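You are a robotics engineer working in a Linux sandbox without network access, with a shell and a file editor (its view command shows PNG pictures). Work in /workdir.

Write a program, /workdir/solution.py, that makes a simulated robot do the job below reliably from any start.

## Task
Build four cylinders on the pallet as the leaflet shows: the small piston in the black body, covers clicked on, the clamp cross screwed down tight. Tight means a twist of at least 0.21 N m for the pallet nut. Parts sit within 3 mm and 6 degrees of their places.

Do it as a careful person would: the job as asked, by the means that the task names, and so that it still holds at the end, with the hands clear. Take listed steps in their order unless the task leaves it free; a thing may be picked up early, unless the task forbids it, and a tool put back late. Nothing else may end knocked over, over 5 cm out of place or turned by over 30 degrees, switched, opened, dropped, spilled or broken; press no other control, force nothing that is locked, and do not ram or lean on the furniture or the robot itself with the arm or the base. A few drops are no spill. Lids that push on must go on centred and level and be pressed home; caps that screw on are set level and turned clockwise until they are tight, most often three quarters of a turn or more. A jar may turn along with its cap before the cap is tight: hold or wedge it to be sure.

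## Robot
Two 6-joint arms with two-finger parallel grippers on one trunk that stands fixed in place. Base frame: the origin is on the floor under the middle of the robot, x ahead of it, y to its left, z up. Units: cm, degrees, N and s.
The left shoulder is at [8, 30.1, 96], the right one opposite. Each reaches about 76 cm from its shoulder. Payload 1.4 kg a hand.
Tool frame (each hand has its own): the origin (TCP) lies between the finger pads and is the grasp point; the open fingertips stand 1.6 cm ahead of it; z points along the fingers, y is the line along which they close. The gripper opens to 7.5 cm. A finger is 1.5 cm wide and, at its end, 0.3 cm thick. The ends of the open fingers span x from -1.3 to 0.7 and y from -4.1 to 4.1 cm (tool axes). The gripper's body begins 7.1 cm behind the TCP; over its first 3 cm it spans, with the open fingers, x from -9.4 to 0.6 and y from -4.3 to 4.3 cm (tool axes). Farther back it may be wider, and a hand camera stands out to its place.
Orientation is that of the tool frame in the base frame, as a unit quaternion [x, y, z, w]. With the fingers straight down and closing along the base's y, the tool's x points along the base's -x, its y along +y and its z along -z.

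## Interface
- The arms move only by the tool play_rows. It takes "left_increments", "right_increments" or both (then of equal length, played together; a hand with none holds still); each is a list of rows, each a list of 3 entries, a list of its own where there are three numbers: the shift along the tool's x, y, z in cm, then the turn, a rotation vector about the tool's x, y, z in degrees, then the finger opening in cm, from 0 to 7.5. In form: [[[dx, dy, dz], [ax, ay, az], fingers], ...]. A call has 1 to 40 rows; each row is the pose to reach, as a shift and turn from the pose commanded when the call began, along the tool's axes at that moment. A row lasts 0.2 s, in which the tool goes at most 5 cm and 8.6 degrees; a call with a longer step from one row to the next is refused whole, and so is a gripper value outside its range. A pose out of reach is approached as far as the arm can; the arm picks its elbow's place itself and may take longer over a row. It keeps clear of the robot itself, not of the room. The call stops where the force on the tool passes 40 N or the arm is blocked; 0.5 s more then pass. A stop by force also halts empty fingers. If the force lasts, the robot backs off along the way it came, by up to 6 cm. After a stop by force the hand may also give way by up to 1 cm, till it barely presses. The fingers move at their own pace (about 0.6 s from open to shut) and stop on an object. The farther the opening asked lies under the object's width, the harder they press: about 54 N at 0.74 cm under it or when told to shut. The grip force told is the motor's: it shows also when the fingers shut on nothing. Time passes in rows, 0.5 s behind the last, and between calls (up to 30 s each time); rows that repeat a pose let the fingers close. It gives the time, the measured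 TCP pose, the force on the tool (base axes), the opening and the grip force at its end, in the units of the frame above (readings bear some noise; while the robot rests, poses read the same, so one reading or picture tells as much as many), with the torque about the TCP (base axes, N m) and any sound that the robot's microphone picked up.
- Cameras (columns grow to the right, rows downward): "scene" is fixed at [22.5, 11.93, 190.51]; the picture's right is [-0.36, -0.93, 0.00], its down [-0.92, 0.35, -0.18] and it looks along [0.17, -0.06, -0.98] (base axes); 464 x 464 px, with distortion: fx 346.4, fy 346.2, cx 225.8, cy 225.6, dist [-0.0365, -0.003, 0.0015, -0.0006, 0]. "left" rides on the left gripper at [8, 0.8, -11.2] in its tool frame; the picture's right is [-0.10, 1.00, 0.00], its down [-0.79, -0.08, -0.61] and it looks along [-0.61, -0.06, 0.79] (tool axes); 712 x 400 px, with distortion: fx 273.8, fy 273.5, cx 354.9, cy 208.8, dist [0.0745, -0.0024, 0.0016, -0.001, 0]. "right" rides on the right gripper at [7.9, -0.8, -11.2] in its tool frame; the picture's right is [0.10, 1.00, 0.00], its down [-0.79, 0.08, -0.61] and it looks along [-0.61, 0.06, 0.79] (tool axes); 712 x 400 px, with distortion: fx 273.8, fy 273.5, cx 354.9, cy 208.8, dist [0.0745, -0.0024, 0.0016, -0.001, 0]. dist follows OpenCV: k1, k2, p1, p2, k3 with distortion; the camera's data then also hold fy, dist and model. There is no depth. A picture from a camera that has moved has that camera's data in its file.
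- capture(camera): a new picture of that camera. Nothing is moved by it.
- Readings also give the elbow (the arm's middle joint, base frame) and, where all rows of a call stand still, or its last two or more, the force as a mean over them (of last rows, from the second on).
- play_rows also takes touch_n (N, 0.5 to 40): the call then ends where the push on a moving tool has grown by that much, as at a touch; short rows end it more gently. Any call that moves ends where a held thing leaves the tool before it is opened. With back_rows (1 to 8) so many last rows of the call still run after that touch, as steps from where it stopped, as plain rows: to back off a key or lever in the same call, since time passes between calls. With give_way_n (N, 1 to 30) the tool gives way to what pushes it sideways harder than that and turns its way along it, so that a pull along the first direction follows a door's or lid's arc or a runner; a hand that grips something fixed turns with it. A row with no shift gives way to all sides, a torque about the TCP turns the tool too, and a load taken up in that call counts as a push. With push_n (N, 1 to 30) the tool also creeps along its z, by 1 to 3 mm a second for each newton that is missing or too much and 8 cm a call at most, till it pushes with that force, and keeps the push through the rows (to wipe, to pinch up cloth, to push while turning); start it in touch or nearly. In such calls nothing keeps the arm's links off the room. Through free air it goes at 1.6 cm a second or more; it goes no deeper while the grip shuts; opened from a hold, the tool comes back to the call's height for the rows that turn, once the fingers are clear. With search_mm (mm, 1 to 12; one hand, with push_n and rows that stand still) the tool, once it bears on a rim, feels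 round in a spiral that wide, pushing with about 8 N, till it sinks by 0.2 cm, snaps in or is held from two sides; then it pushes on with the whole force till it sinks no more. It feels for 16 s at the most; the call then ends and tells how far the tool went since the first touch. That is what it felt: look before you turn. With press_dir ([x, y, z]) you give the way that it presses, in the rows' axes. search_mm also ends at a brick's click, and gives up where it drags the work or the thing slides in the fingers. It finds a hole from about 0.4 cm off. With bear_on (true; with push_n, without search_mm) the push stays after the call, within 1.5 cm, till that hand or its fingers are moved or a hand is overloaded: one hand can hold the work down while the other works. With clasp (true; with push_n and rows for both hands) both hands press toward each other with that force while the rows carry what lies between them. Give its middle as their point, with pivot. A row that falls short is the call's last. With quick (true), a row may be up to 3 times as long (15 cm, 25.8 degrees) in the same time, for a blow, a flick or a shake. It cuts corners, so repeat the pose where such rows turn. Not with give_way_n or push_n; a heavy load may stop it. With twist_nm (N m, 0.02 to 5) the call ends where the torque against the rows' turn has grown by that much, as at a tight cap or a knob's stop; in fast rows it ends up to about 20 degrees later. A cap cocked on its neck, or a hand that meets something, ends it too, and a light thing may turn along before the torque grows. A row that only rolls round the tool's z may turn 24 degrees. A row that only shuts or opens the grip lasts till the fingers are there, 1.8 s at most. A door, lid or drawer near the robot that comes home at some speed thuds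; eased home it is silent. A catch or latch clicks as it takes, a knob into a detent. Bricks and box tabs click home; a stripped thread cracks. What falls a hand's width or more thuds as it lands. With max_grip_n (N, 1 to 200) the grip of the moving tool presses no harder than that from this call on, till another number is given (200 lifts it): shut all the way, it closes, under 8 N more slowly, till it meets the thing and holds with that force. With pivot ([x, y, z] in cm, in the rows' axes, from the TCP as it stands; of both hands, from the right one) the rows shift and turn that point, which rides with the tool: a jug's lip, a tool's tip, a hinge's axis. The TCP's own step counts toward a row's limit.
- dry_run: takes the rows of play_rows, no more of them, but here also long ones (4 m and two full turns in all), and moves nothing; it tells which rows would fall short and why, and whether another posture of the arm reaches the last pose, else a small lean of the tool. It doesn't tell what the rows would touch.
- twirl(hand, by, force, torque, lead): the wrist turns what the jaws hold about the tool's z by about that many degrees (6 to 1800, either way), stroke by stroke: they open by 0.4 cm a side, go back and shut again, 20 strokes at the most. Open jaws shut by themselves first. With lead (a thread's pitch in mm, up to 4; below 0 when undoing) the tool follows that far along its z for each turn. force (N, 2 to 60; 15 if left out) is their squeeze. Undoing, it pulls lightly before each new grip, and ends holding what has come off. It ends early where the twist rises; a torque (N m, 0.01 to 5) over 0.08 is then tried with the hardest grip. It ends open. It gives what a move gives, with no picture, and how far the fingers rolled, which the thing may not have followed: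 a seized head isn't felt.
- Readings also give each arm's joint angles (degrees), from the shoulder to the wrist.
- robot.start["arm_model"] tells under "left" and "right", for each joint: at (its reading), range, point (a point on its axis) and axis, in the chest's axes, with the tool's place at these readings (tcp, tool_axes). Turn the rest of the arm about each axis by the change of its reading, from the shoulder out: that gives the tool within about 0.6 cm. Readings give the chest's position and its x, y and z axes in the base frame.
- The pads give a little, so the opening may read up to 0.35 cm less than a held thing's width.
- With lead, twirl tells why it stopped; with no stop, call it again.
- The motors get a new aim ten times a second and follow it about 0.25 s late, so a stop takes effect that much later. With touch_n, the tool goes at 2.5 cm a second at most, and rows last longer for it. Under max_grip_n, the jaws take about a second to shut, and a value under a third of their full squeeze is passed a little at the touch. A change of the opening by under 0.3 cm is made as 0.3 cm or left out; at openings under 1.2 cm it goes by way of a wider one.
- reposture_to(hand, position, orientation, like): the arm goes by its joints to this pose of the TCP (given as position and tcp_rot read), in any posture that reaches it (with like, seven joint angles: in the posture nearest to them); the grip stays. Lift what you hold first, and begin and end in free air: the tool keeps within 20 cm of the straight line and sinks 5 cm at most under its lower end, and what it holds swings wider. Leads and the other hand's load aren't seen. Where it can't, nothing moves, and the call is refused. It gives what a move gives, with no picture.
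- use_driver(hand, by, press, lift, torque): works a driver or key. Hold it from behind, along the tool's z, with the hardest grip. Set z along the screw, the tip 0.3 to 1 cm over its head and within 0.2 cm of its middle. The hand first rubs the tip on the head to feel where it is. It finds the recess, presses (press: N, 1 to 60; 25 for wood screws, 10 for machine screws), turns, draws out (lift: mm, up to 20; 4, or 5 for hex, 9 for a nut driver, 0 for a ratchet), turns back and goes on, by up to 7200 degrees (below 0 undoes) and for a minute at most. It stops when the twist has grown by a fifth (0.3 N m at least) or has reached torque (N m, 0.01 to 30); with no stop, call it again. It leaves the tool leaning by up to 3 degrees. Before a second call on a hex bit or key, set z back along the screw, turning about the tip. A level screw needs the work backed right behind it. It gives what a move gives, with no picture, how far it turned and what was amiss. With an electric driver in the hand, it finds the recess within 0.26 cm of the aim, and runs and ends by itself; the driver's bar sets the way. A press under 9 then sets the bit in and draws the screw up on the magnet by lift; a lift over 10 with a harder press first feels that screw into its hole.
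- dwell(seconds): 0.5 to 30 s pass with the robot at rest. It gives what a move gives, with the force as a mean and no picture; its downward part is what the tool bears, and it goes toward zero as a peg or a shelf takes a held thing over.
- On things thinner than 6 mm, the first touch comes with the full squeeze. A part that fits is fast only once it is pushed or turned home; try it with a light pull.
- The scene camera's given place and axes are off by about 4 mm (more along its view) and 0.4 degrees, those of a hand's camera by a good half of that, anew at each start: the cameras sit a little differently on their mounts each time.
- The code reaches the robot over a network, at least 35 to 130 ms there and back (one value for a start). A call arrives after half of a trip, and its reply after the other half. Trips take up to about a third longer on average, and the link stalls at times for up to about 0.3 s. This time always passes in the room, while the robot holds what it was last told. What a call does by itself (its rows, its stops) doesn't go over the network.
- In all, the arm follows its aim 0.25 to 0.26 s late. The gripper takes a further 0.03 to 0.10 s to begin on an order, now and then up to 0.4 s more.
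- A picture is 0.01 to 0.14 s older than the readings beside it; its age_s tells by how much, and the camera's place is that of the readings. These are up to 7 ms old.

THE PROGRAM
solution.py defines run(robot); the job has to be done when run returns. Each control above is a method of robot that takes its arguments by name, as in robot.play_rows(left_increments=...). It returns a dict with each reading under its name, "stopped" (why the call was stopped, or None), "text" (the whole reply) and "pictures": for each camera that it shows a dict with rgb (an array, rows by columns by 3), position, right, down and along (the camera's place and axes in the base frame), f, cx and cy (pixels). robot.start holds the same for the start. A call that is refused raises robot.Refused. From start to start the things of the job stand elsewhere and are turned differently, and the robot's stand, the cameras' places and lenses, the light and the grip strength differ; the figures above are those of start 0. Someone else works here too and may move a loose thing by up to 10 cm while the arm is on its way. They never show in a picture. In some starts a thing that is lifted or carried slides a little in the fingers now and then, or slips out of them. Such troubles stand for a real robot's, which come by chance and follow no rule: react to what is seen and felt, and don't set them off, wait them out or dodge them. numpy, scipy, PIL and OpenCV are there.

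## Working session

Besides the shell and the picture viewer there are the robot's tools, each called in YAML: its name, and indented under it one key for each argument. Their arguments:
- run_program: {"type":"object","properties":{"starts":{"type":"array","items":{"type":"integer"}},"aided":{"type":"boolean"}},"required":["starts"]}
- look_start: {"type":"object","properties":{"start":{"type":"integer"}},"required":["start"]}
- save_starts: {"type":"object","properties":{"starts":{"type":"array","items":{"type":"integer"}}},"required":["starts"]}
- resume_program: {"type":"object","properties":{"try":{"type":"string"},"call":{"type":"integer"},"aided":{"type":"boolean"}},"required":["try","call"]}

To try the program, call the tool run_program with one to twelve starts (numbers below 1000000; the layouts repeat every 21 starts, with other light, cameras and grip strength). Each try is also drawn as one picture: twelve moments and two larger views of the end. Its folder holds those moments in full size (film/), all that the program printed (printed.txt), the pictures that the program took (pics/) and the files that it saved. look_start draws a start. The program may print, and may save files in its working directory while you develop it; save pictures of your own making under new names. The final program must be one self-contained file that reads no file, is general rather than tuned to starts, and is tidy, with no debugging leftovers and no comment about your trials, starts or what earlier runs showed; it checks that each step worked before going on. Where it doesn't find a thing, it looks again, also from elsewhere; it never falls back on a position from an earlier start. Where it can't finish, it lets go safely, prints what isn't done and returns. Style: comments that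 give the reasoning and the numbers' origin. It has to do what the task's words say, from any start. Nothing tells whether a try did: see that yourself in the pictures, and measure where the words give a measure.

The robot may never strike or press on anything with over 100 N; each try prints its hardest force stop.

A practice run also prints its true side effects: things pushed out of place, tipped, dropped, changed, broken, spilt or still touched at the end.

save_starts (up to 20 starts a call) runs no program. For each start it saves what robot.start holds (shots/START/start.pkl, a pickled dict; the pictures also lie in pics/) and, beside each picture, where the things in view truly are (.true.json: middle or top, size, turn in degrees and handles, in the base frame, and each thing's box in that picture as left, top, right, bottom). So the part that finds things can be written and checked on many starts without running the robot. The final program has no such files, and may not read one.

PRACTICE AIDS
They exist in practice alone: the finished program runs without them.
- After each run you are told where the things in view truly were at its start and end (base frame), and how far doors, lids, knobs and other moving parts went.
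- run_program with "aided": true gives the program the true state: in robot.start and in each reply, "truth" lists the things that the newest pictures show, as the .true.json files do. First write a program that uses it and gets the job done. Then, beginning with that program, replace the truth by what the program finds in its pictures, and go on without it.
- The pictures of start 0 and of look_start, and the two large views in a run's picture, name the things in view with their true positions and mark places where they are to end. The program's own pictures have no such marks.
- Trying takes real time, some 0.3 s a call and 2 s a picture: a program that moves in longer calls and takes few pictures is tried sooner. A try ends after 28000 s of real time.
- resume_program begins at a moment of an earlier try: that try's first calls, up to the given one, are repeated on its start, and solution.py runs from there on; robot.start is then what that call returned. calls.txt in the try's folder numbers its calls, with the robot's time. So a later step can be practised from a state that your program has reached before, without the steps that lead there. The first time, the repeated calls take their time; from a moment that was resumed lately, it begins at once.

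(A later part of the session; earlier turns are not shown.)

```bash
cd /workdir; cat tmp/fl.py; cat src/s00_head.py src/s10_geom.py src/s20_shape.py src/s30_parts.py
```

```text
import sys,pickle,time; sys.path.insert(0,'/workdir')
import dev,numpy as np
S=dev.src(); globals().update({k:v for k,v in S.items() if not k.startswith('__')})
np.set_printoptions(suppress=True, linewidth=200, precision=2)
KN={k.name:k for k in KINDS}
_c={}
def reading_of(R,n,l):
    nm=('left','right')[l['eye']]
    while R[n][0]=='capture': n-=1
    r=R[n][2]; return pose(np.array(r[nm+'_position'],float),Rotation.from_quat(r[nm+'_tcp_rot']).as_matrix())
def views(run,ns,kindname,drop_near=None):
    if run not in _c: _c.clear(); _c[run]=(dev.records('/workdir/runs/'+run),{l['n']:l for l in pickle.load(open(f'/workdir/tmp/ds/{run}/looks.pkl','rb'))})
    R,L=_c[run]; w=World(); out=[]
    import glob; F=sorted(glob.glob(f'/workdir/runs/{run}/state/*.pkl'),key=lambda f:int(f.split('/')[-1][:-4])); w.bare=pickle.load(open(F[0],'rb'))['bare']
    st=L[ns[0]]['after']
    for d in st['things']:
        if d['kind']==kindname and not d['placed'] and drop_near is not None and norm(d['at'][:2,3]-drop_near)<4: continue
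        t=Thing(KN[d['kind']],d['at'],d['slot']); vars(t).update({**d,'kind':t.kind}); w.things.append(t)
    for n in ns:
        l=L[n]; e=l['after']['eyes'][l['eye']]; eye=Eye((1,-1)[l['eye']],e['given_mount'],0); eye.mount,eye.gain,eye.opening=e['mount'],e['gain'],e['opening']
        eye.errors.values,eye.errors.posture=e['values'],e['posture']
        out.append(View(Picture(list(R[n][2]['pictures'].values())[0],e['gain']),eye,l.get('read') if 'read' in l else reading_of(R,n,l)))
    return w,out
CASES=[('017_start28',(144,146),'red body',(48,8.5)),('017_start28',(102,104),'black body',(55,3.5)),
('017_start34',(206,208),'silver body',(44.7,10.9)),('017_start34',(101,103),'black body',(60.7,3.5)),('017_start34',(183,185),'red body',(42.8,-.9)),
('017_start31',(196,198),'red body',(39.7,32.9)),('017_start31',(258,260),'black body',(37.7,-8.6)),('017_start31',(308,310),'black body',(40.6,26.4)),('017_start31',(421,423),'red body',(38.1,15.2)),
('017_start13',(92,94),'black body',(41.2,-1.3)),('017_start13',(102,104),'black body',(49,2.1)),('017_start13',(125,127),'black body',(59.6,7.1)),('017_start13',(149,151),'black body',(43,23.2)),
('017_start13',(192,194),'black body',(47.4,7.3)),('017_start13',(289,291),'silver body',(45.7,28))]
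if __name__=='__main__':
  ims=[]
  for run,ns,name,place in CASES:
    w,V=views(run,ns,name,np.array(place))
    for v in V:
        u=v.picture.project(carry(inv(v.camera()),np.array([*place,76.5]))).astype(int)
        im=np.pad((255*(v.picture.raw/255.)**.7).astype(np.uint8),((60,60),(60,60),(0,0)))[u[1]+15:u[1]+105,u[0]+15:u[0]+105]
        ims.append(cv2.resize(im,(180,180),interpolation=cv2.INTER_CUBIC))
  dev.montage(ims,8,labels=[i//2 for i in range(len(ims))])
import copy
import itertools
import re

import cv2
import numpy as np
from scipy.linalg import block_diag
from scipy.spatial import ConvexHull
from scipy.spatial.transform import Rotation

# ---------------------------------------------------------------- poses
# A pose is a 4 x 4 matrix, in cm.  Angles are in degrees unless a name says otherwise.

UP = np.array([0.0, 0.0, 1.0])
inv = np.linalg.inv
norm = np.linalg.norm


def turn(vector):
    return cv2.Rodrigues(np.radians(np.array(vector, float)))[0]


def turn_of(matrix):
    return np.degrees(Rotation.from_matrix(matrix[:3, :3]).as_rotvec())


def pose(place=(0, 0, 0), axes=np.eye(3)):
    out = np.eye(4)
    out[:3, :3], out[:3, 3] = axes, place
    return out


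def step_pose(step):
    """The pose for six numbers: a shift and a rotation vector."""
    return pose(step[:3], turn(step[3:]))


def step_of(at):
    return np.r_[at[:3, 3], turn_of(at)]


def upright(x, y, z, yaw=0.0):
    return pose((x, y, z), turn([0, 0, yaw]))


def moved(at, by):
    return pose(at[:3, 3] + by, at[:3, :3])


def carry(at, points):
    return np.asarray(points, float) @ at[:3, :3].T + at[:3, 3]


def yaw_of(at):
    return np.degrees(np.arctan2(at[1, 0], at[0, 0]))


def wrap(angle, period=360.0):
    return (angle + period / 2) % period - period / 2


def unit(v):
    return v / np.maximum(norm(v, axis=-1, keepdims=True), 1e-12)


def lean_of(at):
    return np.degrees(np.arccos(np.clip(at[2, 2], -1, 1)))


def leaning(at):
    """The turn that takes the vertical straight to the pose's z."""
    return turn(unit(np.cross(UP, at[:3, 2])) * lean_of(at))


def ring(radius, z, count, first=0.0, last=None):
    """Points on a level circle, or on its arc between two angles."""
    a = np.radians(np.linspace(first, first + 360, count, endpoint=False) if last is None else np.linspace(first, last, count))
    return np.c_[radius * np.cos(a), radius * np.sin(a), np.full(count, z)]


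def rings(radius, *heights):
    return np.concatenate([ring(radius, z, 8) for z in heights])


# ---------------------------------------------------------------- solids

(VOID, WOOD, PLATE, WHITE, RED, BLACK, SILVER, BLUE, ORANGE, YELLOW, BRASS, STEEL, HOLE, COIL, FINGER) = range(15)
METALS = (STEEL, COIL, SILVER)
# Colours (R, G, B) as the hand cameras show them where the bench top is WOOD.
COLOUR = np.array([(90, 90, 95), (158, 128, 88), (62, 66, 74), (168, 165, 158), (135, 28, 38), (36, 35, 37),
                   (130, 128, 128), (45, 85, 150), (195, 70, 42), (175, 135, 30), (135, 90, 30), (120, 112, 108),
                   (45, 42, 40), (115, 108, 102), (42, 41, 40)], np.float32)


class Shape:
    """A solid made of turned profiles and convex blocks, in its own frame."""

    def __init__(self):
        self.lathes, self.blocks, self.lines = [], [], []

    def lathe(self, stuff, profile, at=(0.0, 0.0)):
        self.lathes.append((stuff, np.array(profile, float), np.array([at[0], at[1], 0.0])))
        return self

    def block(self, stuff, corners):
        self.blocks.append((stuff, np.unique(ConvexHull(corners).equations.round(6), axis=0)))
        return self

    def slab(self, stuff, outline, low, high):
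        for z in (low, high):
            ring = np.c_[outline, np.full(len(outline), z)]
            self.lines += [(a, b) for a, b in zip(ring, np.roll(ring, 1, 0)) if norm(a - b) > 1]
        return self.block(stuff, [(x, y, z) for x, y in outline for z in (low, high)])

    def edges(self, eye, gap):
        """Points along all rims and outlines as seen from eye, gap radians apart: place, direction, edge number."""
        found, lines = [], [(a, b, 1000 + i) for i, (a, b) in enumerate(self.lines)]
        for i, (_, profile, at) in enumerate(self.lathes):
            d = eye - at
            step = gap * norm(d - UP * profile[:, 1].mean())
            for j, (r, z) in enumerate(profile):
                if r > 0 and (j == 0 or (r, z) != tuple(profile[0])):
                    n = int(np.clip(2 * np.pi * r / step, 8, 90))
                    a = (np.arange(n) + 0.5) * 2 * np.pi / n
                    c, s = np.cos(a), np.sin(a)
                    found.append((np.c_[r * c, r * s, 0 * a + z] + at, np.c_[-s, c, 0 * a], np.full(n, 40 * i + j)))
            for j, ((r, z0), (r1, z1)) in enumerate(zip(profile[:-1], profile[1:])):
                if 0 < r == r1 < norm(d[:2]) and z1 - z0 > 0.25:
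                    for side in (-1, 1):
                        a = np.arctan2(d[1], d[0]) + side * np.arccos(r / norm(d[:2]))
                        foot = at + (r + 0.002) * np.array([np.cos(a), np.sin(a), 0])
                        lines.append((foot + UP * z0, foot + UP * z1, 40 * i + 20 + j))
        for a, b, number in lines:
            n = int(np.clip(norm(b - a) / (gap * norm(eye - (a + b) / 2)), 1, 70))
            share = (np.arange(n)[:, None] + 1) / (n + 1)
            found.append((a + share * (b - a), np.tile(unit(b - a), (n, 1)), np.full(n, number)))
        return [np.concatenate(column) for column in zip(*found)]

    def hit(self, eye, rays):
        """First hit of each ray: its distance (in ray lengths), the stuff and the surface's normal."""
        best = np.full(len(rays), np.inf)
        stuffs, normals = np.zeros(len(rays), int), np.zeros((len(rays), 3))

        def keep(index, t, stuff, normal):
            nearer = t < best[index]
            index = index[nearer]
            best[index], stuffs[index], normals[index] = t[nearer], stuff, normal[nearer]

        square = (rays ** 2).sum(1)
        with np.errstate(all="ignore"):
            for stuff, profile, at in self.lathes:
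                o = eye - at
                low, high = profile[:, 1].min(), profile[:, 1].max()
                c = o - UP * (low + high) / 2
                index = np.flatnonzero(c @ c - (rays @ c) ** 2 / square
                                       < profile[:, 0].max() ** 2 + (high - low) ** 2 / 4 + 1e-3)
                if not len(index):
                    continue
                d = rays[index]
                (r0, z0), (r1, z1) = profile[:-1].T, profile[1:].T
                flat = z0 == z1
                slope = np.where(flat, 0, (r1 - r0) / (z1 - z0))
                a, b, dz = r0 + slope * (o[2] - z0), slope * d[:, 2:], d[:, 2:]
                dd, od = (d[:, :2] ** 2).sum(1)[:, None], (d[:, :2] @ o[:2])[:, None]
                qa, qb = dd - b * b, od - a * b
                root = np.sqrt(qb * qb - qa * (o[:2] @ o[:2] - a * a))
                t = np.full(root.shape, np.inf)
                for sign in (-1, 1):
                    s = (-qb + sign * root) / qa
                    z = o[2] + s * dz
                    t = np.where((s > 0) & (s < t) & ((z - z0) * (z - z1) <= 0), s, t)
                s = (z0 - o[2]) / dz
                rr = o[:2] @ o[:2] + 2 * s * od + s * s * dd
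                t = np.where(flat, np.where((s > 0) & ((rr - r0 * r0) * (rr - r1 * r1) <= 0), s, np.inf), t)
                j = t.argmin(1)
                t = t[np.arange(len(t)), j]
                out = unit(o[:2] + d[:, :2] * np.where(np.isfinite(t), t, 0)[:, None])
                keep(index, t, stuff, unit(np.c_[out * (z1 - z0)[j, None], (r0 - r1)[j]]))
            for stuff, planes in self.blocks:
                along = rays @ planes[:, :3].T
                t = -(planes[:, :3] @ eye + planes[:, 3]) / along
                entry = np.where(along < 0, t, -np.inf)
                j = entry.argmax(1)
                enter = entry.max(1)
                index = np.flatnonzero((enter > 0) & (enter <= np.where(along >= 0, t, np.inf).min(1)))
                keep(index, enter[index], stuff, planes[j[index], :3])
        return best, stuffs, normals


def cast(things, rays):
    """First hit of camera rays on things, each a (shape, pose in the camera's frame): depth, stuff, normal, which."""
    depth, stuff = np.full(len(rays), 1e4), np.zeros(len(rays), int)
    normal, which = np.zeros((len(rays), 3)), np.full(len(rays), -1)
    for i, (shape, at) in enumerate(things):
        axes = at[:3, :3]
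        t, s, n = shape.hit(-at[:3, 3] @ axes, rays @ axes)
        nearer = t < depth
        depth[nearer], stuff[nearer], normal[nearer], which[nearer] = t[nearer], s[nearer], n[nearer] @ axes.T, i
    return depth, stuff, normal, which


def rounded(half_x, half_y, radius):
    return np.array([(sx * (half_x - radius) + radius * np.cos(a), sy * (half_y - radius) + radius * np.sin(a))
                     for k, (sx, sy) in enumerate(((1, 1), (-1, 1), (-1, -1), (1, -1)))
                     for a in np.radians(90 * k + np.array([0, 45, 90]))])


# ---------------------------------------------------------------- the parts
# Sizes are measured from hand-camera pictures.  Each part's frame has its origin in the middle of its underside.

TABLE_Z = 74.0
BASE_TOP = 1.0
DECK = 0.8
BODY_TOP = 3.18
BORE_FLOOR = 0.4
HEAD_TOP = 0.72
PLUG = 0.52
COVER_TOP = 1.39
HUB_TOP = 2.2
SHOULDER = 4.95
POST_TOP = 8.1
PINS = ((6.6, 0.0), (-6.6, 0.0))
# The pallet's x points to its large hole.  The leaflet wants each body in the ring of its own colour.
NESTS = (((3.4, 3.4), BLACK), ((3.4, -3.4), RED), ((-3.4, -3.4), SILVER), ((-3.4, 3.4), RED))
# The lowest edge of a standing part shows this far above the surface that it stands on.
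FOOT = 0.03


class Kind:
    """One sort of part.

    columns: upright cylinders (x, y, radius, top) that contain it.
    grip: its width between the fingers, and the usual and the greatest height of the lowest finger corner over its underside.
    press: the opening at which both fingertips stand on it, and the height of the face that they stand on.
    period: the turn that leaves it looking the same; 0 for a round part.
    """

    def __init__(self, name, count, shape, columns, grip=(0, 0, 0), press=None, period=0):
        self.name, self.count, self.shape, self.period = name, count, shape, period
        self.columns = np.array(columns, float)
        (self.width, *self.finger_heights), self.press = grip, press
        self.radius = (norm(self.columns[:, :2], axis=1) + self.columns[:, 2]).max()
        self.height = self.columns[:, 3].max()
        self.rims = np.concatenate([ring(r, z, 12) + at for _, profile, at in shape.lathes for r, z in profile if r]
                                   + [np.array(line) for line in shape.lines])
        self.probes, self.around, self.leans, self.rights, self.core = [], None, (), 0, []

    def shows(self, around, *probes):
        """What tells it in a picture: points of bare wood round it, and groups of points with their colour."""
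        self.around, self.probes = np.array(around, float), [(colour, np.array(at, float)) for colour, at in probes]
        return self

    def falls(self, leans, rights, *core):
        """The leans at which it may come to rest after a fall, and groups of points inside it with their colour.  Let go
        at a lean of up to rights, it stands up by itself; that is some way short of where it would topple."""
        self.leans, self.rights = leans, rights
        # Each group is kept with the share of it that should show the colour.  The whole part should show as new.
        self.core = [(colour, np.array(at, float), 0.6) for colour, at in core] + [("new", np.concatenate([at for _, at in core]), 0.3)]
        return self

    def lowest(self, at):
        return carry(at, self.rims)[:, 2].min()

    def fallen(self, at):
        """Whether a part at this pose does anything but stand on the bench."""
        return np.radians(lean_of(at)) * self.radius > 0.3 or at[2, 3] > TABLE_Z + 0.45


def plate_columns(half_x, half_y, top):
    """A rectangle, filled with columns that stand out of it by 0.3 cm at most."""
    return [(x, y, 1.3, top) for x in np.linspace(1 - half_x, half_x - 1, int(half_x) + 2)
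            for y in np.linspace(1 - half_y, half_y - 1, int(half_y) + 2)]


def frame_points(half_x, half_y, z):
    return [(x * half_x, y * half_y, z) for x in (-1, -0.5, 0, 0.5, 1) for y in (-1, -0.4, 0.4, 1) if 1 in (abs(x), abs(y))]


def near_side(radius):
    """Bench points round the foot of a round part, on the side of the camera (its +x)."""
    return ring(radius, 0, 9, -100, 100)


def make_pins():
    shape = Shape()
    for at, r in zip(PINS, (0.595, 0.395)):
        shape.lathe(STEEL, [(r, BASE_TOP), (r, 2.22), (r - 0.16, 2.51), (0, 2.51)], at)
    return shape


def make_plate(shape):
    return shape.slab(PLATE, rounded(10.0, 7.2, 0.2), FOOT, BASE_TOP)


def make_base():
    shape = make_plate(make_pins())
    for x in (-9.2, 9.2):
        for y in (-6.4, 6.4):
            shape.lathe(STEEL, [(0.38, 1.21), (0, 1.21)], (x, y))
    columns = plate_columns(10.0, 7.2, 1.2) + [(x, y, 0.6, 2.5) for x, y in PINS]
    return Kind("base plate", 1, shape, columns, period=360).shows(
        frame_points(12.2, 9.2, 0), ("dark grey", frame_points(8.2, 5.6, 1) + frame_points(4, 3, 1)))


def make_pallet():
    shape = Shape().slab(WHITE, rounded(7.91, 6.2, 0.5), FOOT, DECK)
    for at, stuff in NESTS:
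        shape.lathe(stuff, [(2.45, DECK), (2.45, 1.56), (2.18, 1.56), (2.06, 1.44), (2.06, DECK)], at)
    for at, r in zip(PINS, (0.645, 0.445)):
        shape.lathe(HOLE, [(r, DECK + 0.005), (0, DECK + 0.005)], at)
    shape.lathe(SILVER, [(0.8, DECK), (0.8, SHOULDER), (0.4, SHOULDER), (0.4, 7.8), (0.295, POST_TOP), (0, POST_TOP)])
    columns = (plate_columns(7.9, 6.2, DECK) + [(x, y, 2.45, 1.56) for (x, y), _ in NESTS]
               + [(0, 0, 0.8, SHOULDER), (0, 0, 0.4, POST_TOP)])
    white = [(x, y, DECK) for (x, y), _ in NESTS] + [(0, 4.5, DECK), (0, -4.5, DECK)]
    red = np.concatenate([ring(2.25, 1.2, 8) + (*at, 0) for at, stuff in NESTS if stuff == RED])
    kind = Kind("pallet", 1, shape, columns, (1.6, 2.2, 3.8), (2.8, DECK), 360)
    kind.shows(frame_points(9.2, 7.5, 0), ("white", white), ("not wood", frame_points(7.0, 5.3, DECK)))
    return kind.falls((0, 9), 0, ("white", white + frame_points(7.0, 5.3, DECK)), ("near red", red))


def make_body(name, count, stuff, top, wall, anywhere):
    bore = 0.995 if stuff == BLACK else 1.295
    shape = Shape().lathe(stuff, [(0, FOOT), (1.98, FOOT), (1.98, BODY_TOP), (1.61, BODY_TOP), (1.61, 2.72),
                                  (bore + 0.19, 2.72), (bore, 2.53), (bore, BORE_FLOOR), (0, BORE_FLOOR)])
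    beside = np.r_[ring(2.7, BODY_TOP, 2, 90), ring(2.7, 2.0, 2, 90)]
    kind = Kind(name, count, shape, [(0, 0, 2.0, 3.2)], (4.0, 1.1, 2.2), (3.3, BODY_TOP))
    kind.shows(near_side(2.7), (top, np.r_[ring(1.7, BODY_TOP, 10), ring(0.8, BODY_TOP, 3)]), (wall, ring(1.7, 0.8, 7, -70, 70)),
               ("not " + (top if stuff == SILVER else wall), beside))
    return kind.falls((0, 25, 55, 90, 180), 36, (anywhere, rings(1.75, 0.25, 1.6, 2.95)))


def make_piston(name, count, head, radius, rod, colours, *probes):
    shape = Shape().lathe(head, [(0, FOOT), (radius, FOOT), (radius, HEAD_TOP), (0, HEAD_TOP)])
    shape.lathe(rod, [(0.495, HEAD_TOP), (0.495, 4.46), (0.365, 4.6), (0, 4.6)])
    columns = [(0, 0, radius, HEAD_TOP), (0, 0, 0.5, 4.6)]
    kind = Kind(name, count, shape, columns, (1.0, 3.15, 3.55), (0, 4.6)).shows(near_side(radius + 0.6), *probes)
    return kind.falls((0, 25, 60, 80, 98, 115), 15, *zip(colours, (rings(radius - 0.1, 0.1, 0.6), rings(0.35, 1.5, 2.5, 3.5, 4.4))))


def make_cross():
    shape = Shape().lathe(ORANGE, [(0.46, FOOT), (1.29, FOOT), (1.29, HUB_TOP), (0.46, HUB_TOP), (0.46, FOOT)])
    columns, spots, gaps = [(0, 0, 1.3, HUB_TOP)], [], []
    for (x, y), _ in NESTS:
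        shape.lathe(ORANGE, [(0.735, FOOT), (1.29, FOOT), (1.29, 0.6), (0.735, 0.6), (0.735, FOOT)], (x, y))
        out, across = unit(np.array([x, y])), unit(np.array([-y, x]))
        arm = [out * a + across * b for a, b in ((1, -0.585), (3.9, -0.585), (3.9, 0.585), (1, 0.585))]
        shape.slab(ORANGE, np.array(arm), FOOT, 0.6)
        columns += [(x, y, 1.3, 0.6)] + [(*(out * a), 0.7, 0.6) for a in (1.6, 2.4, 3.2)]
        spots += [(*(out * a + across * b), 0.4) for a, b in ((2.0, 0), (3.4, 0), (4.8, 1.0), (4.8, -1.0), (5.8, 0))]
        gaps += [(*(out * 6.9), 0), (*(out + across) * 2.9, 0)]
    kind = Kind("clamp cross", 1, shape, columns, (2.6, 0.8, 1.3), (1.7, HUB_TOP), 90)
    return kind.shows(gaps, ("orange", spots)).falls((0, 12), 0, ("orange", spots))


BASE, PALLET, CROSS = make_base(), make_pallet(), make_cross()
# Under a lamp the black body's top shines as brightly as the silver one's.  Only their walls tell them apart.
BODIES = {RED: make_body("red body", 2, RED, "red", "red", "red"),
          BLACK: make_body("black body", 1, BLACK, "colourless", "coal", "black"),
          SILVER: make_body("silver body", 1, SILVER, "grey", "mirror", "metal")}
LARGE_PISTON = make_piston("large piston", 3, BLACK, 1.245, STEEL, ("black or seal", "metal"),
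                           ("black", ring(0.9, 0.6, 9, -130, 130)), ("not black", ring(1.6, 2.6, 2, 90)))
SMALL_PISTON = make_piston("small piston", 1, BRASS, 0.94, BRASS, ("brass or seal", "brass or seal"),
                           ("brass", np.r_[ring(0.6, 0.5, 4, -100, 100), np.outer((1.5, 2.2, 2.9, 3.6, 4.2), UP)]),
                           ("not brass", np.r_[ring(1.1, 2.8, 2, 90), ring(1.1, 3.6, 2, 90)]))
PISTONS = (LARGE_PISTON, SMALL_PISTON)

SPRING = Kind("spring", 4, Shape().lathe(COIL, [(0, FOOT), (0.8, FOOT), (0.8, 1.48), (0, 1.48)]), [(0, 0, 0.8, 1.6)], (1.6, 0.35, 0.6))
SPRING.shows(np.r_[near_side(1.35), ring(1.35, 1.2, 2, 90), [(-1.4, 0, 1.6)]],
             ("steel", np.r_[ring(0.6, 0.35, 4, -90, 90), ring(0.6, 0.8, 4, 45), ring(0.6, 1.3, 6)]))
SPRING.falls((0, 90), 30, ("steel", rings(0.6, 0.25, 0.75, 1.25)))

COVER = Kind("cover", 4, Shape().lathe(BLUE, [(0.535, FOOT), (1.53, FOOT), (1.53, PLUG), (1.975, PLUG), (1.975, COVER_TOP),
                                              (0.535, COVER_TOP), (0.535, FOOT)]),
             [(0, 0, 2.0, 1.4)], (4.0, 0.62, 0.62), (2.5, COVER_TOP))
COVER.shows(near_side(2.6), ("blue", np.r_[ring(1.65, 1.3, 10), ring(1.0, 1.4, 4)]))
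COVER.falls((0, 22, 90, 158, 180), 72, ("blue", np.r_[rings(1.75, 0.7, 1.2), rings(1.3, 0.2)]))

NUT = Kind("nut", 1, Shape().lathe(YELLOW, [(0.43, FOOT), (0.98, FOOT), (0.98, 0.35), (0.745, 0.35), (0.745, 1.45), (1.57, 1.45),
                                            (1.57, 2.6), (0.43, 2.6), (0.43, FOOT)]), [(0, 0, 1.6, 2.6)], (3.2, 1.0, 1.6))
NUT.shows(near_side(2.1), ("yellow", np.r_[ring(1.25, 2.5, 10), ring(1.3, 1.7, 3, -60, 60)]))
NUT.falls((0, 25, 68, 90, 180), 22, ("yellow", np.r_[rings(1.35, 1.65, 2.4), rings(0.7, 0.2)]))

# Large and plain things come first, so that their pieces aren't taken for small ones.
KINDS = [BASE, PALLET, CROSS, COVER, *BODIES.values(), NUT, LARGE_PISTON, SMALL_PISTON, SPRING]
PIN_PAIR, BARE_PLATE = make_pins(), make_plate(Shape())
# Only the pallet is heavy enough to bend the arm (N).
PALLET_WEIGHT = 2.0
TABLE = Shape().block(WOOD, [(x, y, z) for x in (-200, 200) for y in (-200, 200) for z in (-3, 0)])
```

```bash
cd /workdir; cat src/s40_fit.py src/s45_hand.py src/s50_kin.py
```

```text
# ---------------------------------------------------------------- fitting solids to a picture


class Picture:
    """One camera picture, with its lens, and its colours scaled so that the bench top is WOOD."""

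    def __init__(self, data, gain=None):
        self.focal, self.middle = np.array([data["f"], data["fy"]]), np.array([data["cx"], data["cy"]])
        self.lens = np.array(data["dist"], float)
        axes = np.array([data["right"], data["down"], data["along"]], float).T
        self.read = pose(data["position"], Rotation.from_matrix(axes).as_matrix())
        self.raw = data["rgb"]
        self.height, self.width = self.raw.shape[:2]
        # The wood is by far the largest thing of its hue: red over green over blue, by moderate steps.
        r, g, b = (cv2.blur(self.raw, (3, 3))[::3, ::3].reshape(-1, 3) + 1.0).T
        wood = (r > 1.05 * g) & (r < 1.6 * g) & (g > 1.15 * b) & (g < 2.1 * b) & (r > 50)
        if wood.mean() > (0.02 if gain is None else 0.12):
            gain = COLOUR[WOOD] / [np.median(r[wood]), np.median(g[wood]), np.median(b[wood])]
        self.gain = np.ones(3, np.float32) if gain is None else np.float32(gain)
        self.expose(self.raw * self.gain)

    def expose(self, rgb):
        """A lens blurs light, not grey levels.  Only in light (about their square) does a blurred edge stay in place."""
        self.light = cv2.GaussianBlur(rgb ** 2, (0, 0), 0.6)
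        self.rgb = np.sqrt(self.light)

    def project(self, points):
        x, y = np.moveaxis(points[..., :2] / np.maximum(points[..., 2:], 1e-3), -1, 0)
        k1, k2, p1, p2, _ = self.lens
        rr = x * x + y * y
        # Far outside the picture the lens polynomial folds back, so it is held at its value for r^2 = 4.
        held = np.minimum(rr, 4.0)
        k = 1 + k1 * held + k2 * held * held
        near = rr < 4.0
        bent = np.stack([x * k + near * (2 * p1 * x * y + p2 * (rr + 2 * x * x)),
                         y * k + near * (p1 * (rr + 2 * y * y) + 2 * p2 * x * y)], -1)
        return bent * self.focal + self.middle

    def rays(self, pixels):
        pixels = np.asarray(pixels, float).reshape(-1, 2)
        rays = np.c_[(pixels - self.middle) / self.focal, np.ones(len(pixels))]
        for _ in range(5):
            rays[:, :2] += 0.85 * (pixels - self.project(rays)) / self.focal
        return rays

    def inside(self, pixels, margin=2):
        return ((pixels >= margin) & (pixels <= [self.width - 1 - margin, self.height - 1 - margin])).all(-1)

    def sample(self, image, pixels):
        flat = pixels.reshape(len(pixels), -1, 2).astype(np.float32)
        found = cv2.remap(image, flat[..., 0], flat[..., 1], cv2.INTER_CUBIC, borderMode=cv2.BORDER_REPLICATE)
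        return found.reshape(pixels.shape[:-1] + image.shape[2:])

    def pull(self, points, normals):
        """How many pixels points move along their normals in the picture, per cm along the camera's axes."""
        here = self.project(points)
        return np.stack([((self.project(points + 1e-3 * e) - here) * normals).sum(1) for e in np.eye(3)], 1) * 1e3


def drift(before, after):
    """By how many pixels the scene has moved between two pictures.  The fingers and their load move with the camera."""
    a, b = [cv2.GaussianBlur(cv2.cvtColor(data["rgb"], cv2.COLOR_RGB2GRAY), (0, 0), 1.0) for data in (before, after)]
    corners = cv2.goodFeaturesToTrack(a, 40, 0.05, 15, blockSize=11)
    if corners is None:
        return 0.0
    return float(np.percentile(norm(cv2.calcOpticalFlowPyrLK(a, b, corners, None)[0] - corners, axis=-1), 75))


def pixel_slopes(points, pull, frame):
    """The same for shifts and turns (degrees) of the points along and about the axes of frame."""
    return np.c_[pull @ frame[:3, :3], np.radians(np.cross(points - frame[:3, 3], pull) @ frame[:3, :3])]


def peaks(strength, steps):
    """Local maxima along each row, placed between the samples by a parabola: (places, heights), 0 high elsewhere."""
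    before, at, after = strength[:, :-2], strength[:, 1:-1], strength[:, 2:]
    peak = (at >= before) & (at > after) & (before > 0) & (after > 0)
    return steps[1:-1] + (steps[1] - steps[0]) / 2 * (after - before) / np.maximum(2 * at - before - after, 1e-6) * peak, at * peak


class Edges:
    """The edges that the first `count` of things should show in a picture; poses are in the camera's frame."""

    def __init__(self, picture, things, count, gap=3.0, outline_only=False):
        self.picture = picture
        columns = []
        for i, (shape, at) in enumerate(things[:count]):
            points, along, number = shape.edges(-at[:3, 3] @ at[:3, :3], gap / picture.focal[0])
            columns.append((points, carry(at, points), along @ at[:3, :3].T, number, np.full(len(points), i)))
        own, points, along, number, owner = [np.concatenate(column) for column in zip(*columns)]
        pixels = picture.project(points)
        way = picture.project(points + 0.01 * along) - pixels
        normal = unit(np.c_[-way[:, 1], way[:, 0]])
        index = np.flatnonzero(picture.inside(pixels, 3) & (points[:, 2] > 2))
        depth = cast(things, points[index] / points[index, 2:])[0]
        index = index[depth > points[index, 2] - 0.03]
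        # What lies just to either side tells whether there is an edge at all, and between which colours.  A crease
        # within one colour is weak, and of use only where no change of colour lies within two pixels.
        sides = picture.rays(np.concatenate([pixels[index] + k * normal[index] for k in (-0.25, 0.25, -2, 2)]))
        depth, stuff, facing, which = [np.array(np.split(column, 4)) for column in cast(things, sides)]
        change = stuff[0] != stuff[1]
        crease = ((facing[2] * facing[3]).sum(1) < 0.5) | (abs(depth[0] - depth[1]) > 0.8)
        crease &= ((facing[0] * facing[1]).sum(1) < 0.85) | (abs(depth[0] - depth[1]) > 0.8)
        keep = change | (crease & (stuff[2:] == stuff[0]).all(0) & (not outline_only))
        keep &= ~((stuff == FINGER) & (depth < points[index, 2] + 1.0)).any(0)
        stuff = stuff[:2]
        index, self.stuff, self.change = index[keep], stuff[:, keep], change[keep]
        self.own, self.points, self.number, self.owner = own[index], points[index], number[index], owner[index]
        self.pixels, self.normal = pixels[index], normal[index]
        step = COLOUR[self.stuff[1]] - COLOUR[self.stuff[0]]
        # Close under a part the white pallet lies in such deep shadow that it is the darker of the two.
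        shaded = np.diff(COLOUR[self.stuff] * np.where(self.stuff == WHITE, 0.33, 1)[..., None], axis=0)[0]
        self.ways = unit(np.stack([step, np.where(norm(shaded, axis=1, keepdims=True) > 60, shaded, step)], 1))
        # Bare metal mirrors its surroundings, and like colours differ by shading only: such edges have no known sign.
        metal = np.isin(self.stuff, METALS).any(0)
        self.signed = (norm(step, axis=1) > np.where(metal, 110, 35)) & (self.stuff != VOID).all(0)
        self.weight = np.where(self.signed, 1.0, np.where(self.change, 0.6, 0.3))

    def strength(self, slope):
        """How well colour slopes (edge, place, colour) agree with each edge."""
        size = norm(slope, axis=-1)
        along = (slope @ self.ways.transpose(0, 2, 1)).max(-1)
        return np.where(self.signed[:, None], size * np.clip(along / (size + 1e-6) / 0.7, 0, 1), size)

    def best_shift(self, reach):
        """The shift in the picture, up to reach pixels, that lays most of the edges on edges of the right kind."""
        step = 1 if reach <= 8 else 2
        rgb = cv2.GaussianBlur(self.picture.rgb, (0, 0), 0.6 * step)
        slopes = [cv2.Sobel(rgb, -1, dx, 1 - dx, scale=1 / 8) for dx in (1, 0)]
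        span = np.arange(-(reach // step), reach // step + 1) * step
        shifts = np.stack(np.meshgrid(span, span), -1).reshape(-1, 2)
        shifts = shifts[norm(shifts, axis=1) <= reach]
        some = self.pick(np.flatnonzero(self.change)[::max(1, self.change.sum() // 250)])
        u, v = np.moveaxis(np.rint(some.pixels).astype(int)[:, None] + shifts, -1, 0)
        u, v = u.clip(0, self.picture.width - 1), v.clip(0, self.picture.height - 1)
        across = slopes[0][v, u] * some.normal[:, :1, None] + slopes[1][v, u] * some.normal[:, 1:, None]
        along = slopes[1][v, u] * some.normal[:, :1, None] - slopes[0][v, u] * some.normal[:, 1:, None]
        s = np.maximum(some.strength(across) - 0.7 * norm(along, axis=-1), 0)
        score = some.weight @ (s / (s + 8.0)) * (1 - 0.15 * (norm(shifts, axis=1) / reach) ** 2)
        return shifts[score.argmax()].astype(float)

    def pick(self, index):
        out = copy.copy(self)
        for name, value in vars(self).items():
            if name != "picture":
                setattr(out, name, value[:, index] if name == "stuff" else value[index])
        return out

    def candidates(self, reach, shift):
        """Along each edge's normal: places (pixels from the edge) where the colour changes fastest, and how fast,
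        in grey levels per pixel."""
        steps = np.arange(-reach - 1, reach + 1.01, 0.5)
        along = self.normal[:, ::-1] * [1, -1]
        line = (self.pixels + shift)[:, None] + steps[:, None] * self.normal[:, None]
        light = sum(self.picture.sample(self.picture.light, line + k * along[:, None]) for k in (-1.2, 0, 1.2)).clip(1) / 3
        slope = (light[:, 2:] - light[:, :-2]) / (2 * np.sqrt(light.mean(1, keepdims=True)))
        place, strength = peaks(self.strength(slope) * self.picture.inside(line[:, 1:-1], 1), steps[1:-1])
        return place + (self.normal @ shift)[:, None], strength


class Fit:
    """Moves things (in the camera's frame) till their edges lie on the picture's.

    The unknowns are steps of six numbers: one of the whole room against the camera, then one of each thing in its
    own frame; `doubt` is their covariance.  `room` moves with the things and `hand` with the camera; these two only
    hide things or give them a background.
    """

    def __init__(self, picture, things, doubt, room=(), hand=(), reaches=(4, 2), search=0):
        count = len(things)
        prior = inv(doubt)
        self.state, self.doubt = np.zeros(len(prior)), doubt
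        self.poses, motion = [at for _, at in things], np.eye(4)
        self.shares, self.counts, self.edges = np.zeros(count), np.zeros(count), None
        for stage, reach in enumerate(reaches):
            scene = [(shape, at) for (shape, _), at in zip(things, self.poses)]
            scene += [(shape, motion @ at) for shape, at in room] + list(hand)
            edges = Edges(picture, scene, count, gap=4.0 if reach > 4 else 3.0, outline_only=reach > 4)
            if edges.change.sum() < 6:
                return
            shift = edges.best_shift(search) if search and stage == 0 else np.zeros(2)
            place, strength = edges.candidates(reach, shift)
            # Grain makes slopes of 2 or 3 grey levels; of two edges near each other the stronger is liked better.
            firm, liking = strength ** 2 / (strength ** 2 + 5.0 ** 2), strength / (strength + 15.0)
            rows, offset = np.arange(len(place)), edges.normal @ shift
            points, here = edges.points, np.zeros(len(place))
            for width in np.geomspace(0.7 * reach, max(0.5, 0.2 * reach), 5):
                j = (liking * np.exp(-0.5 * ((place - offset[:, None]) / (1.5 * width)) ** 2)).argmax(1)
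                aim = place[rows, j]
                weight = edges.weight * firm[rows, j] / (1 + ((aim - offset) / width) ** 2) ** 2
                pull = picture.pull(points, edges.normal)
                slopes = np.zeros((len(points), len(prior)))
                slopes[:, :6] = pixel_slopes(points, pull, motion)
                for i, at in enumerate(self.poses):
                    own = edges.owner == i
                    slopes[own, 6 + 6 * i:12 + 6 * i] = pixel_slopes(points[own], pull[own], at)
                information = slopes.T @ (slopes * weight[:, None]) + prior
                self.state += np.linalg.solve(information, slopes.T @ (weight * (aim - here)) - prior @ self.state)
                motion = step_pose(self.state[:6])
                self.poses = [motion @ at @ step_pose(self.state[6 + 6 * i:12 + 6 * i]) for i, (_, at) in enumerate(things)]
                stack = np.array(self.poses)[edges.owner]
                points = np.einsum("kij,kj->ki", stack[:, :3, :3], edges.own) + stack[:, :3, 3]
                offset = here = ((picture.project(points) - edges.pixels) * edges.normal).sum(1)
        self.edges, self.doubt = edges, inv(information)
        # An edge counts as found where a clear change of colour lies within a pixel of it.
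        self.found = (abs(aim - here) < 1.0) & (strength[rows, j] > 4.0)
        worth = edges.weight * np.where(edges.change, 1.0, 0.5)
        self.counts = np.bincount(edges.owner, worth, count)
        self.shares = np.bincount(edges.owner, worth * self.found, count) / np.maximum(self.counts, 1e-6)


# ---------------------------------------------------------------- the hand
# Tool frame.  One finger at opening 0, level by level: z, its far edge's x, its inner and its outer face's y.

FINGER_LEVELS = ((1.4, -0.45, 0.0, 0.25), (-1.5, -2.7, 0.0, 0.7), (-5.2, -6.1, 0.2, 2.3), (-7.2, -9.0, 0.2, 2.7))
FINGER_NEAR = 0.72
# Its outline as the hand's camera sees it: down the outer edge, along the tip and up the inner face's far edge.
FINGER_OUTLINE = np.array([(0.75, 2.13, -4.88), (0.75, 1.29, -2.88), (0.75, 0.68, -1.42), (0.75, 0.22, 1.14), (0.77, 0.0, 1.34),
                           (-0.3, -0.06, 1.25), (-1.82, -0.04, -0.38), (-3.33, 0.07, -2.08), (-4.78, 0.16, -3.68)])


def make_finger(side):
    """A finger's solid, 0.06 cm too large so that it masks safely."""
    shape = Shape()
    for pair in zip(FINGER_LEVELS[:-1], FINGER_LEVELS[1:]):
        shape.block(FINGER, [(x, side * y, z) for z, far, inner, outer in pair
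                             for x in (FINGER_NEAR + 0.1, far) for y in (inner - 0.06, outer + 0.1)])
    return shape.block(FINGER, [(x, side * y, z) for x in (1.0, -9.0) for y in (-4.6, 2.9) for z in (-5.9, -7.6)])


FINGERS = {side: make_finger(side) for side in (1, -1)}
PALM = Shape().block(FINGER, [(x, y, z) for x in (-9.4, 1.2) for y in (-4.6, 4.6) for z in (-13.0, -6.6)])


def hand_solids(tool, opening):
    return [(PALM, tool)] + [(FINGERS[side], tool @ pose((0, side * opening / 2, 0))) for side in (1, -1)]


def fit_mount(pictures, mount, opening):
    """Where the camera truly sits in the tool frame, from the open fingers' outline in its pictures.

    The given place is off by about 0.25 cm and 0.25 degrees.  The fingers stay put in the pictures while all else
    moves, so the brightest value of each pixel shows them dark on a light ground.
    """
    picture = pictures[0]
    light = np.max([p.light.mean(2) for p in pictures], 0)
    share = (np.arange(8)[:, None] + 0.5) / 8
    pieces = [(a + share * (b - a), np.tile(unit(b - a), (8, 1))) for a, b in zip(FINGER_OUTLINE[:-1], FINGER_OUTLINE[1:])
              if norm(b - a) > 0.5]
    own, along = [np.concatenate(column) for column in zip(*pieces)]
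    side = np.repeat([1.0, -1.0], len(own))[:, None]
    own, along = [np.r_[v, v * [1, -1, 1]] for v in (own + [0, opening / 2, 0], along)]
    prior, state = np.diag(1 / np.repeat([0.25, 0.25], 3) ** 2), np.zeros(6)
    for reach in (16, 12, 8, 5, 3, 2, 2):
        tool = inv(mount) @ step_pose(state)
        points = carry(tool, own)
        pixels = picture.project(points)
        way = picture.project(carry(tool, own + 0.01 * along)) - pixels
        outward = unit(np.c_[-way[:, 1], way[:, 0]]) * side
        steps = np.arange(-reach - 1, reach + 1.01, 0.5)
        line = picture.sample(light, pixels[:, None] + steps[:, None] * outward[:, None])
        place, strength = peaks((line[:, 2:] - line[:, :-2]).clip(0), steps[1:-1])
        j = (np.arange(len(place)), strength.argmax(1))
        weight = 4.0 * (strength[j] > 500) / (1 + (place[j] / (0.4 * reach)) ** 2)
        slopes = pixel_slopes(points, picture.pull(points, outward), tool)
        state += np.linalg.solve(slopes.T @ (slopes * weight[:, None]) + prior, slopes.T @ (weight * place[j]) - prior @ state)
    return inv(step_pose(state)) @ mount, float(np.mean((abs(place[j]) < 1) & (weight > 0)))


# ---------------------------------------------------------------- the arms' geometry
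# Lengths are those of robot.start["arm_model"].  side is +1 for the left arm and -1 for the right one.

UPPER_ARM, FOREARM, FOREARM_BEND, WRIST_LINK = 26.4, 25.225, 13.76, 7.4
SHOULDER_OUT = 2.0
WRIST_TO_TCP = np.array([4.4, 0.0, 16.63])
# The joints' ranges, less a degree.
JOINT_LOW, JOINT_HIGH = np.array([-100, -80, 3, -87, 3, -117]), np.array([100, 100, 170, 87, 177, 117])


def root_of(side):
    return np.array([6.0, 30.0 * side, 96.0])


def orient(yaw, tilt):
    """Tool axes with the fingers closing on a level line, tipped up from straight down by tilt, toward yaw."""
    return turn([0, 0, yaw]) @ turn([0, -tilt, 0]) @ np.diag([-1.0, 1.0, -1.0])


def joint_frames(side, q):
    """The frame behind each joint; the joints turn about their z, y, y, y, x and z."""
    links = (pose(root_of(side), turn([0, 0, -side * q[0]])), pose((SHOULDER_OUT, 0, 0), turn([0, q[1], 0])),
             pose((0, 0, UPPER_ARM), turn([0, q[2] - FOREARM_BEND, 0])), pose((0, 0, FOREARM), turn([0, q[3] + FOREARM_BEND, 0])),
             pose((0, 0, WRIST_LINK), turn([-side * (q[4] - 90), 0, 0])), pose((0, 0, 0), turn([0, 0, -side * q[5]])))
    return list(itertools.accumulate(links, np.matmul))


def tool_for(side, q):
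    return joint_frames(side, q)[-1] @ pose(WRIST_TO_TCP)


def joints_for(side, at):
    """Joint angles for tool poses, and how far from the shoulder they put the wrist (cm).  Toward a pose out of reach
    the elbow stays 4 degrees short of straight."""
    x, z = at[..., :3, 0], at[..., :3, 2]
    w = at[..., :3, 3] - at[..., :3, :3] @ WRIST_TO_TCP - root_of(side)
    ahead = unit(w * [1, 1, 0])
    across = np.cross(UP, ahead)
    pitch = np.arctan2((z * ahead).sum(-1), -z[..., 2])
    r = norm(w[..., :2], axis=-1) - SHOULDER_OUT - WRIST_LINK * np.sin(pitch)
    h = w[..., 2] + WRIST_LINK * np.cos(pitch)
    stretch = np.hypot(r, h)
    bend = np.arccos(np.clip((stretch ** 2 - UPPER_ARM ** 2 - FOREARM ** 2) / (2 * UPPER_ARM * FOREARM), -1, 0.9976))
    shoulder = np.arctan2(r, h) - np.arctan2(FOREARM * np.sin(bend), UPPER_ARM + FOREARM * np.cos(bend))
    unrolled = -(ahead * np.cos(pitch)[..., None] + UP * np.sin(pitch)[..., None])
    roll = np.arctan2((x * np.cross(z, unrolled)).sum(-1), (x * unrolled).sum(-1))
    q = np.degrees([-side * np.arctan2(w[..., 1], w[..., 0]), shoulder, bend, np.pi - pitch - shoulder - bend,
                    side * np.arcsin(np.clip((z * across).sum(-1), -1, 1)), -side * roll])
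    return np.moveaxis(q, 0, -1) + [0, 0, FOREARM_BEND, -FOREARM_BEND, 90, 0], stretch


def within_ranges(side, at):
    """The pose, or one near it that the arm can take."""
    q, stretch = joints_for(side, at)
    return at if stretch < 51.59 and (JOINT_LOW <= q).all() and (q <= JOINT_HIGH).all() else tool_for(side, q.clip(JOINT_LOW, JOINT_HIGH))


class Errors:
    """Why a hand isn't where it is read: offsets of the joints, the arm's root and the tool, and sag under weight.

    The last six numbers take up what is left over in one posture; they fade as the arm leaves it.
    """

    SPREAD = np.r_[[1.5, 1.5, 1.5, 3.5, 3.5, 3.5], [0.6] * 3, [0.6] * 3, [0.25] * 3, [0.4] * 3, [0.6] * 3, [0.07] * 3, [0.12] * 3]
    LOCAL = slice(21, 27)

    def __init__(self, side):
        self.side, self.values, self.posture = side, np.zeros(len(self.SPREAD)), np.zeros(6)

    def fading(self, q):
        return np.exp(-norm(q - self.posture) / 25.0)

    def parts(self, q, values):
        """The joints' offsets, and the poses in front of and behind the arm."""
        frames = joint_frames(self.side, q)
        # The shoulder, the elbow and the wrist sag by the level distance to the hand; 40 cm gives the stated number.
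        levers = [(frames[5][:3, 3] + 8 * frames[5][:3, 2] - f[:3, 3]) @ frames[0][:3, 0] / 40 for f in frames[1:4]]
        root = pose(root_of(self.side))
        return (values[:6] + np.r_[0, values[18:21] * levers, 0, 0], root @ step_pose(values[6:12]) @ inv(root),
                step_pose(values[12:18] + values[self.LOCAL] * self.fading(q)))

    def true(self, read, values=None):
        q = joints_for(self.side, read)[0]
        offsets, front, back = self.parts(q, self.values if values is None else values)
        return front @ tool_for(self.side, q + offsets) @ inv(tool_for(self.side, q)) @ read @ back

    def read(self, true):
        """The reading at which the tool is truly at this pose, or as near to it as the arm's length allows."""
        q = joints_for(self.side, true)[0]
        for _ in range(3):
            offsets, front, back = self.parts(q, self.values)
            q = joints_for(self.side, inv(front) @ true @ inv(back))[0] - offsets
        return tool_for(self.side, q)
```

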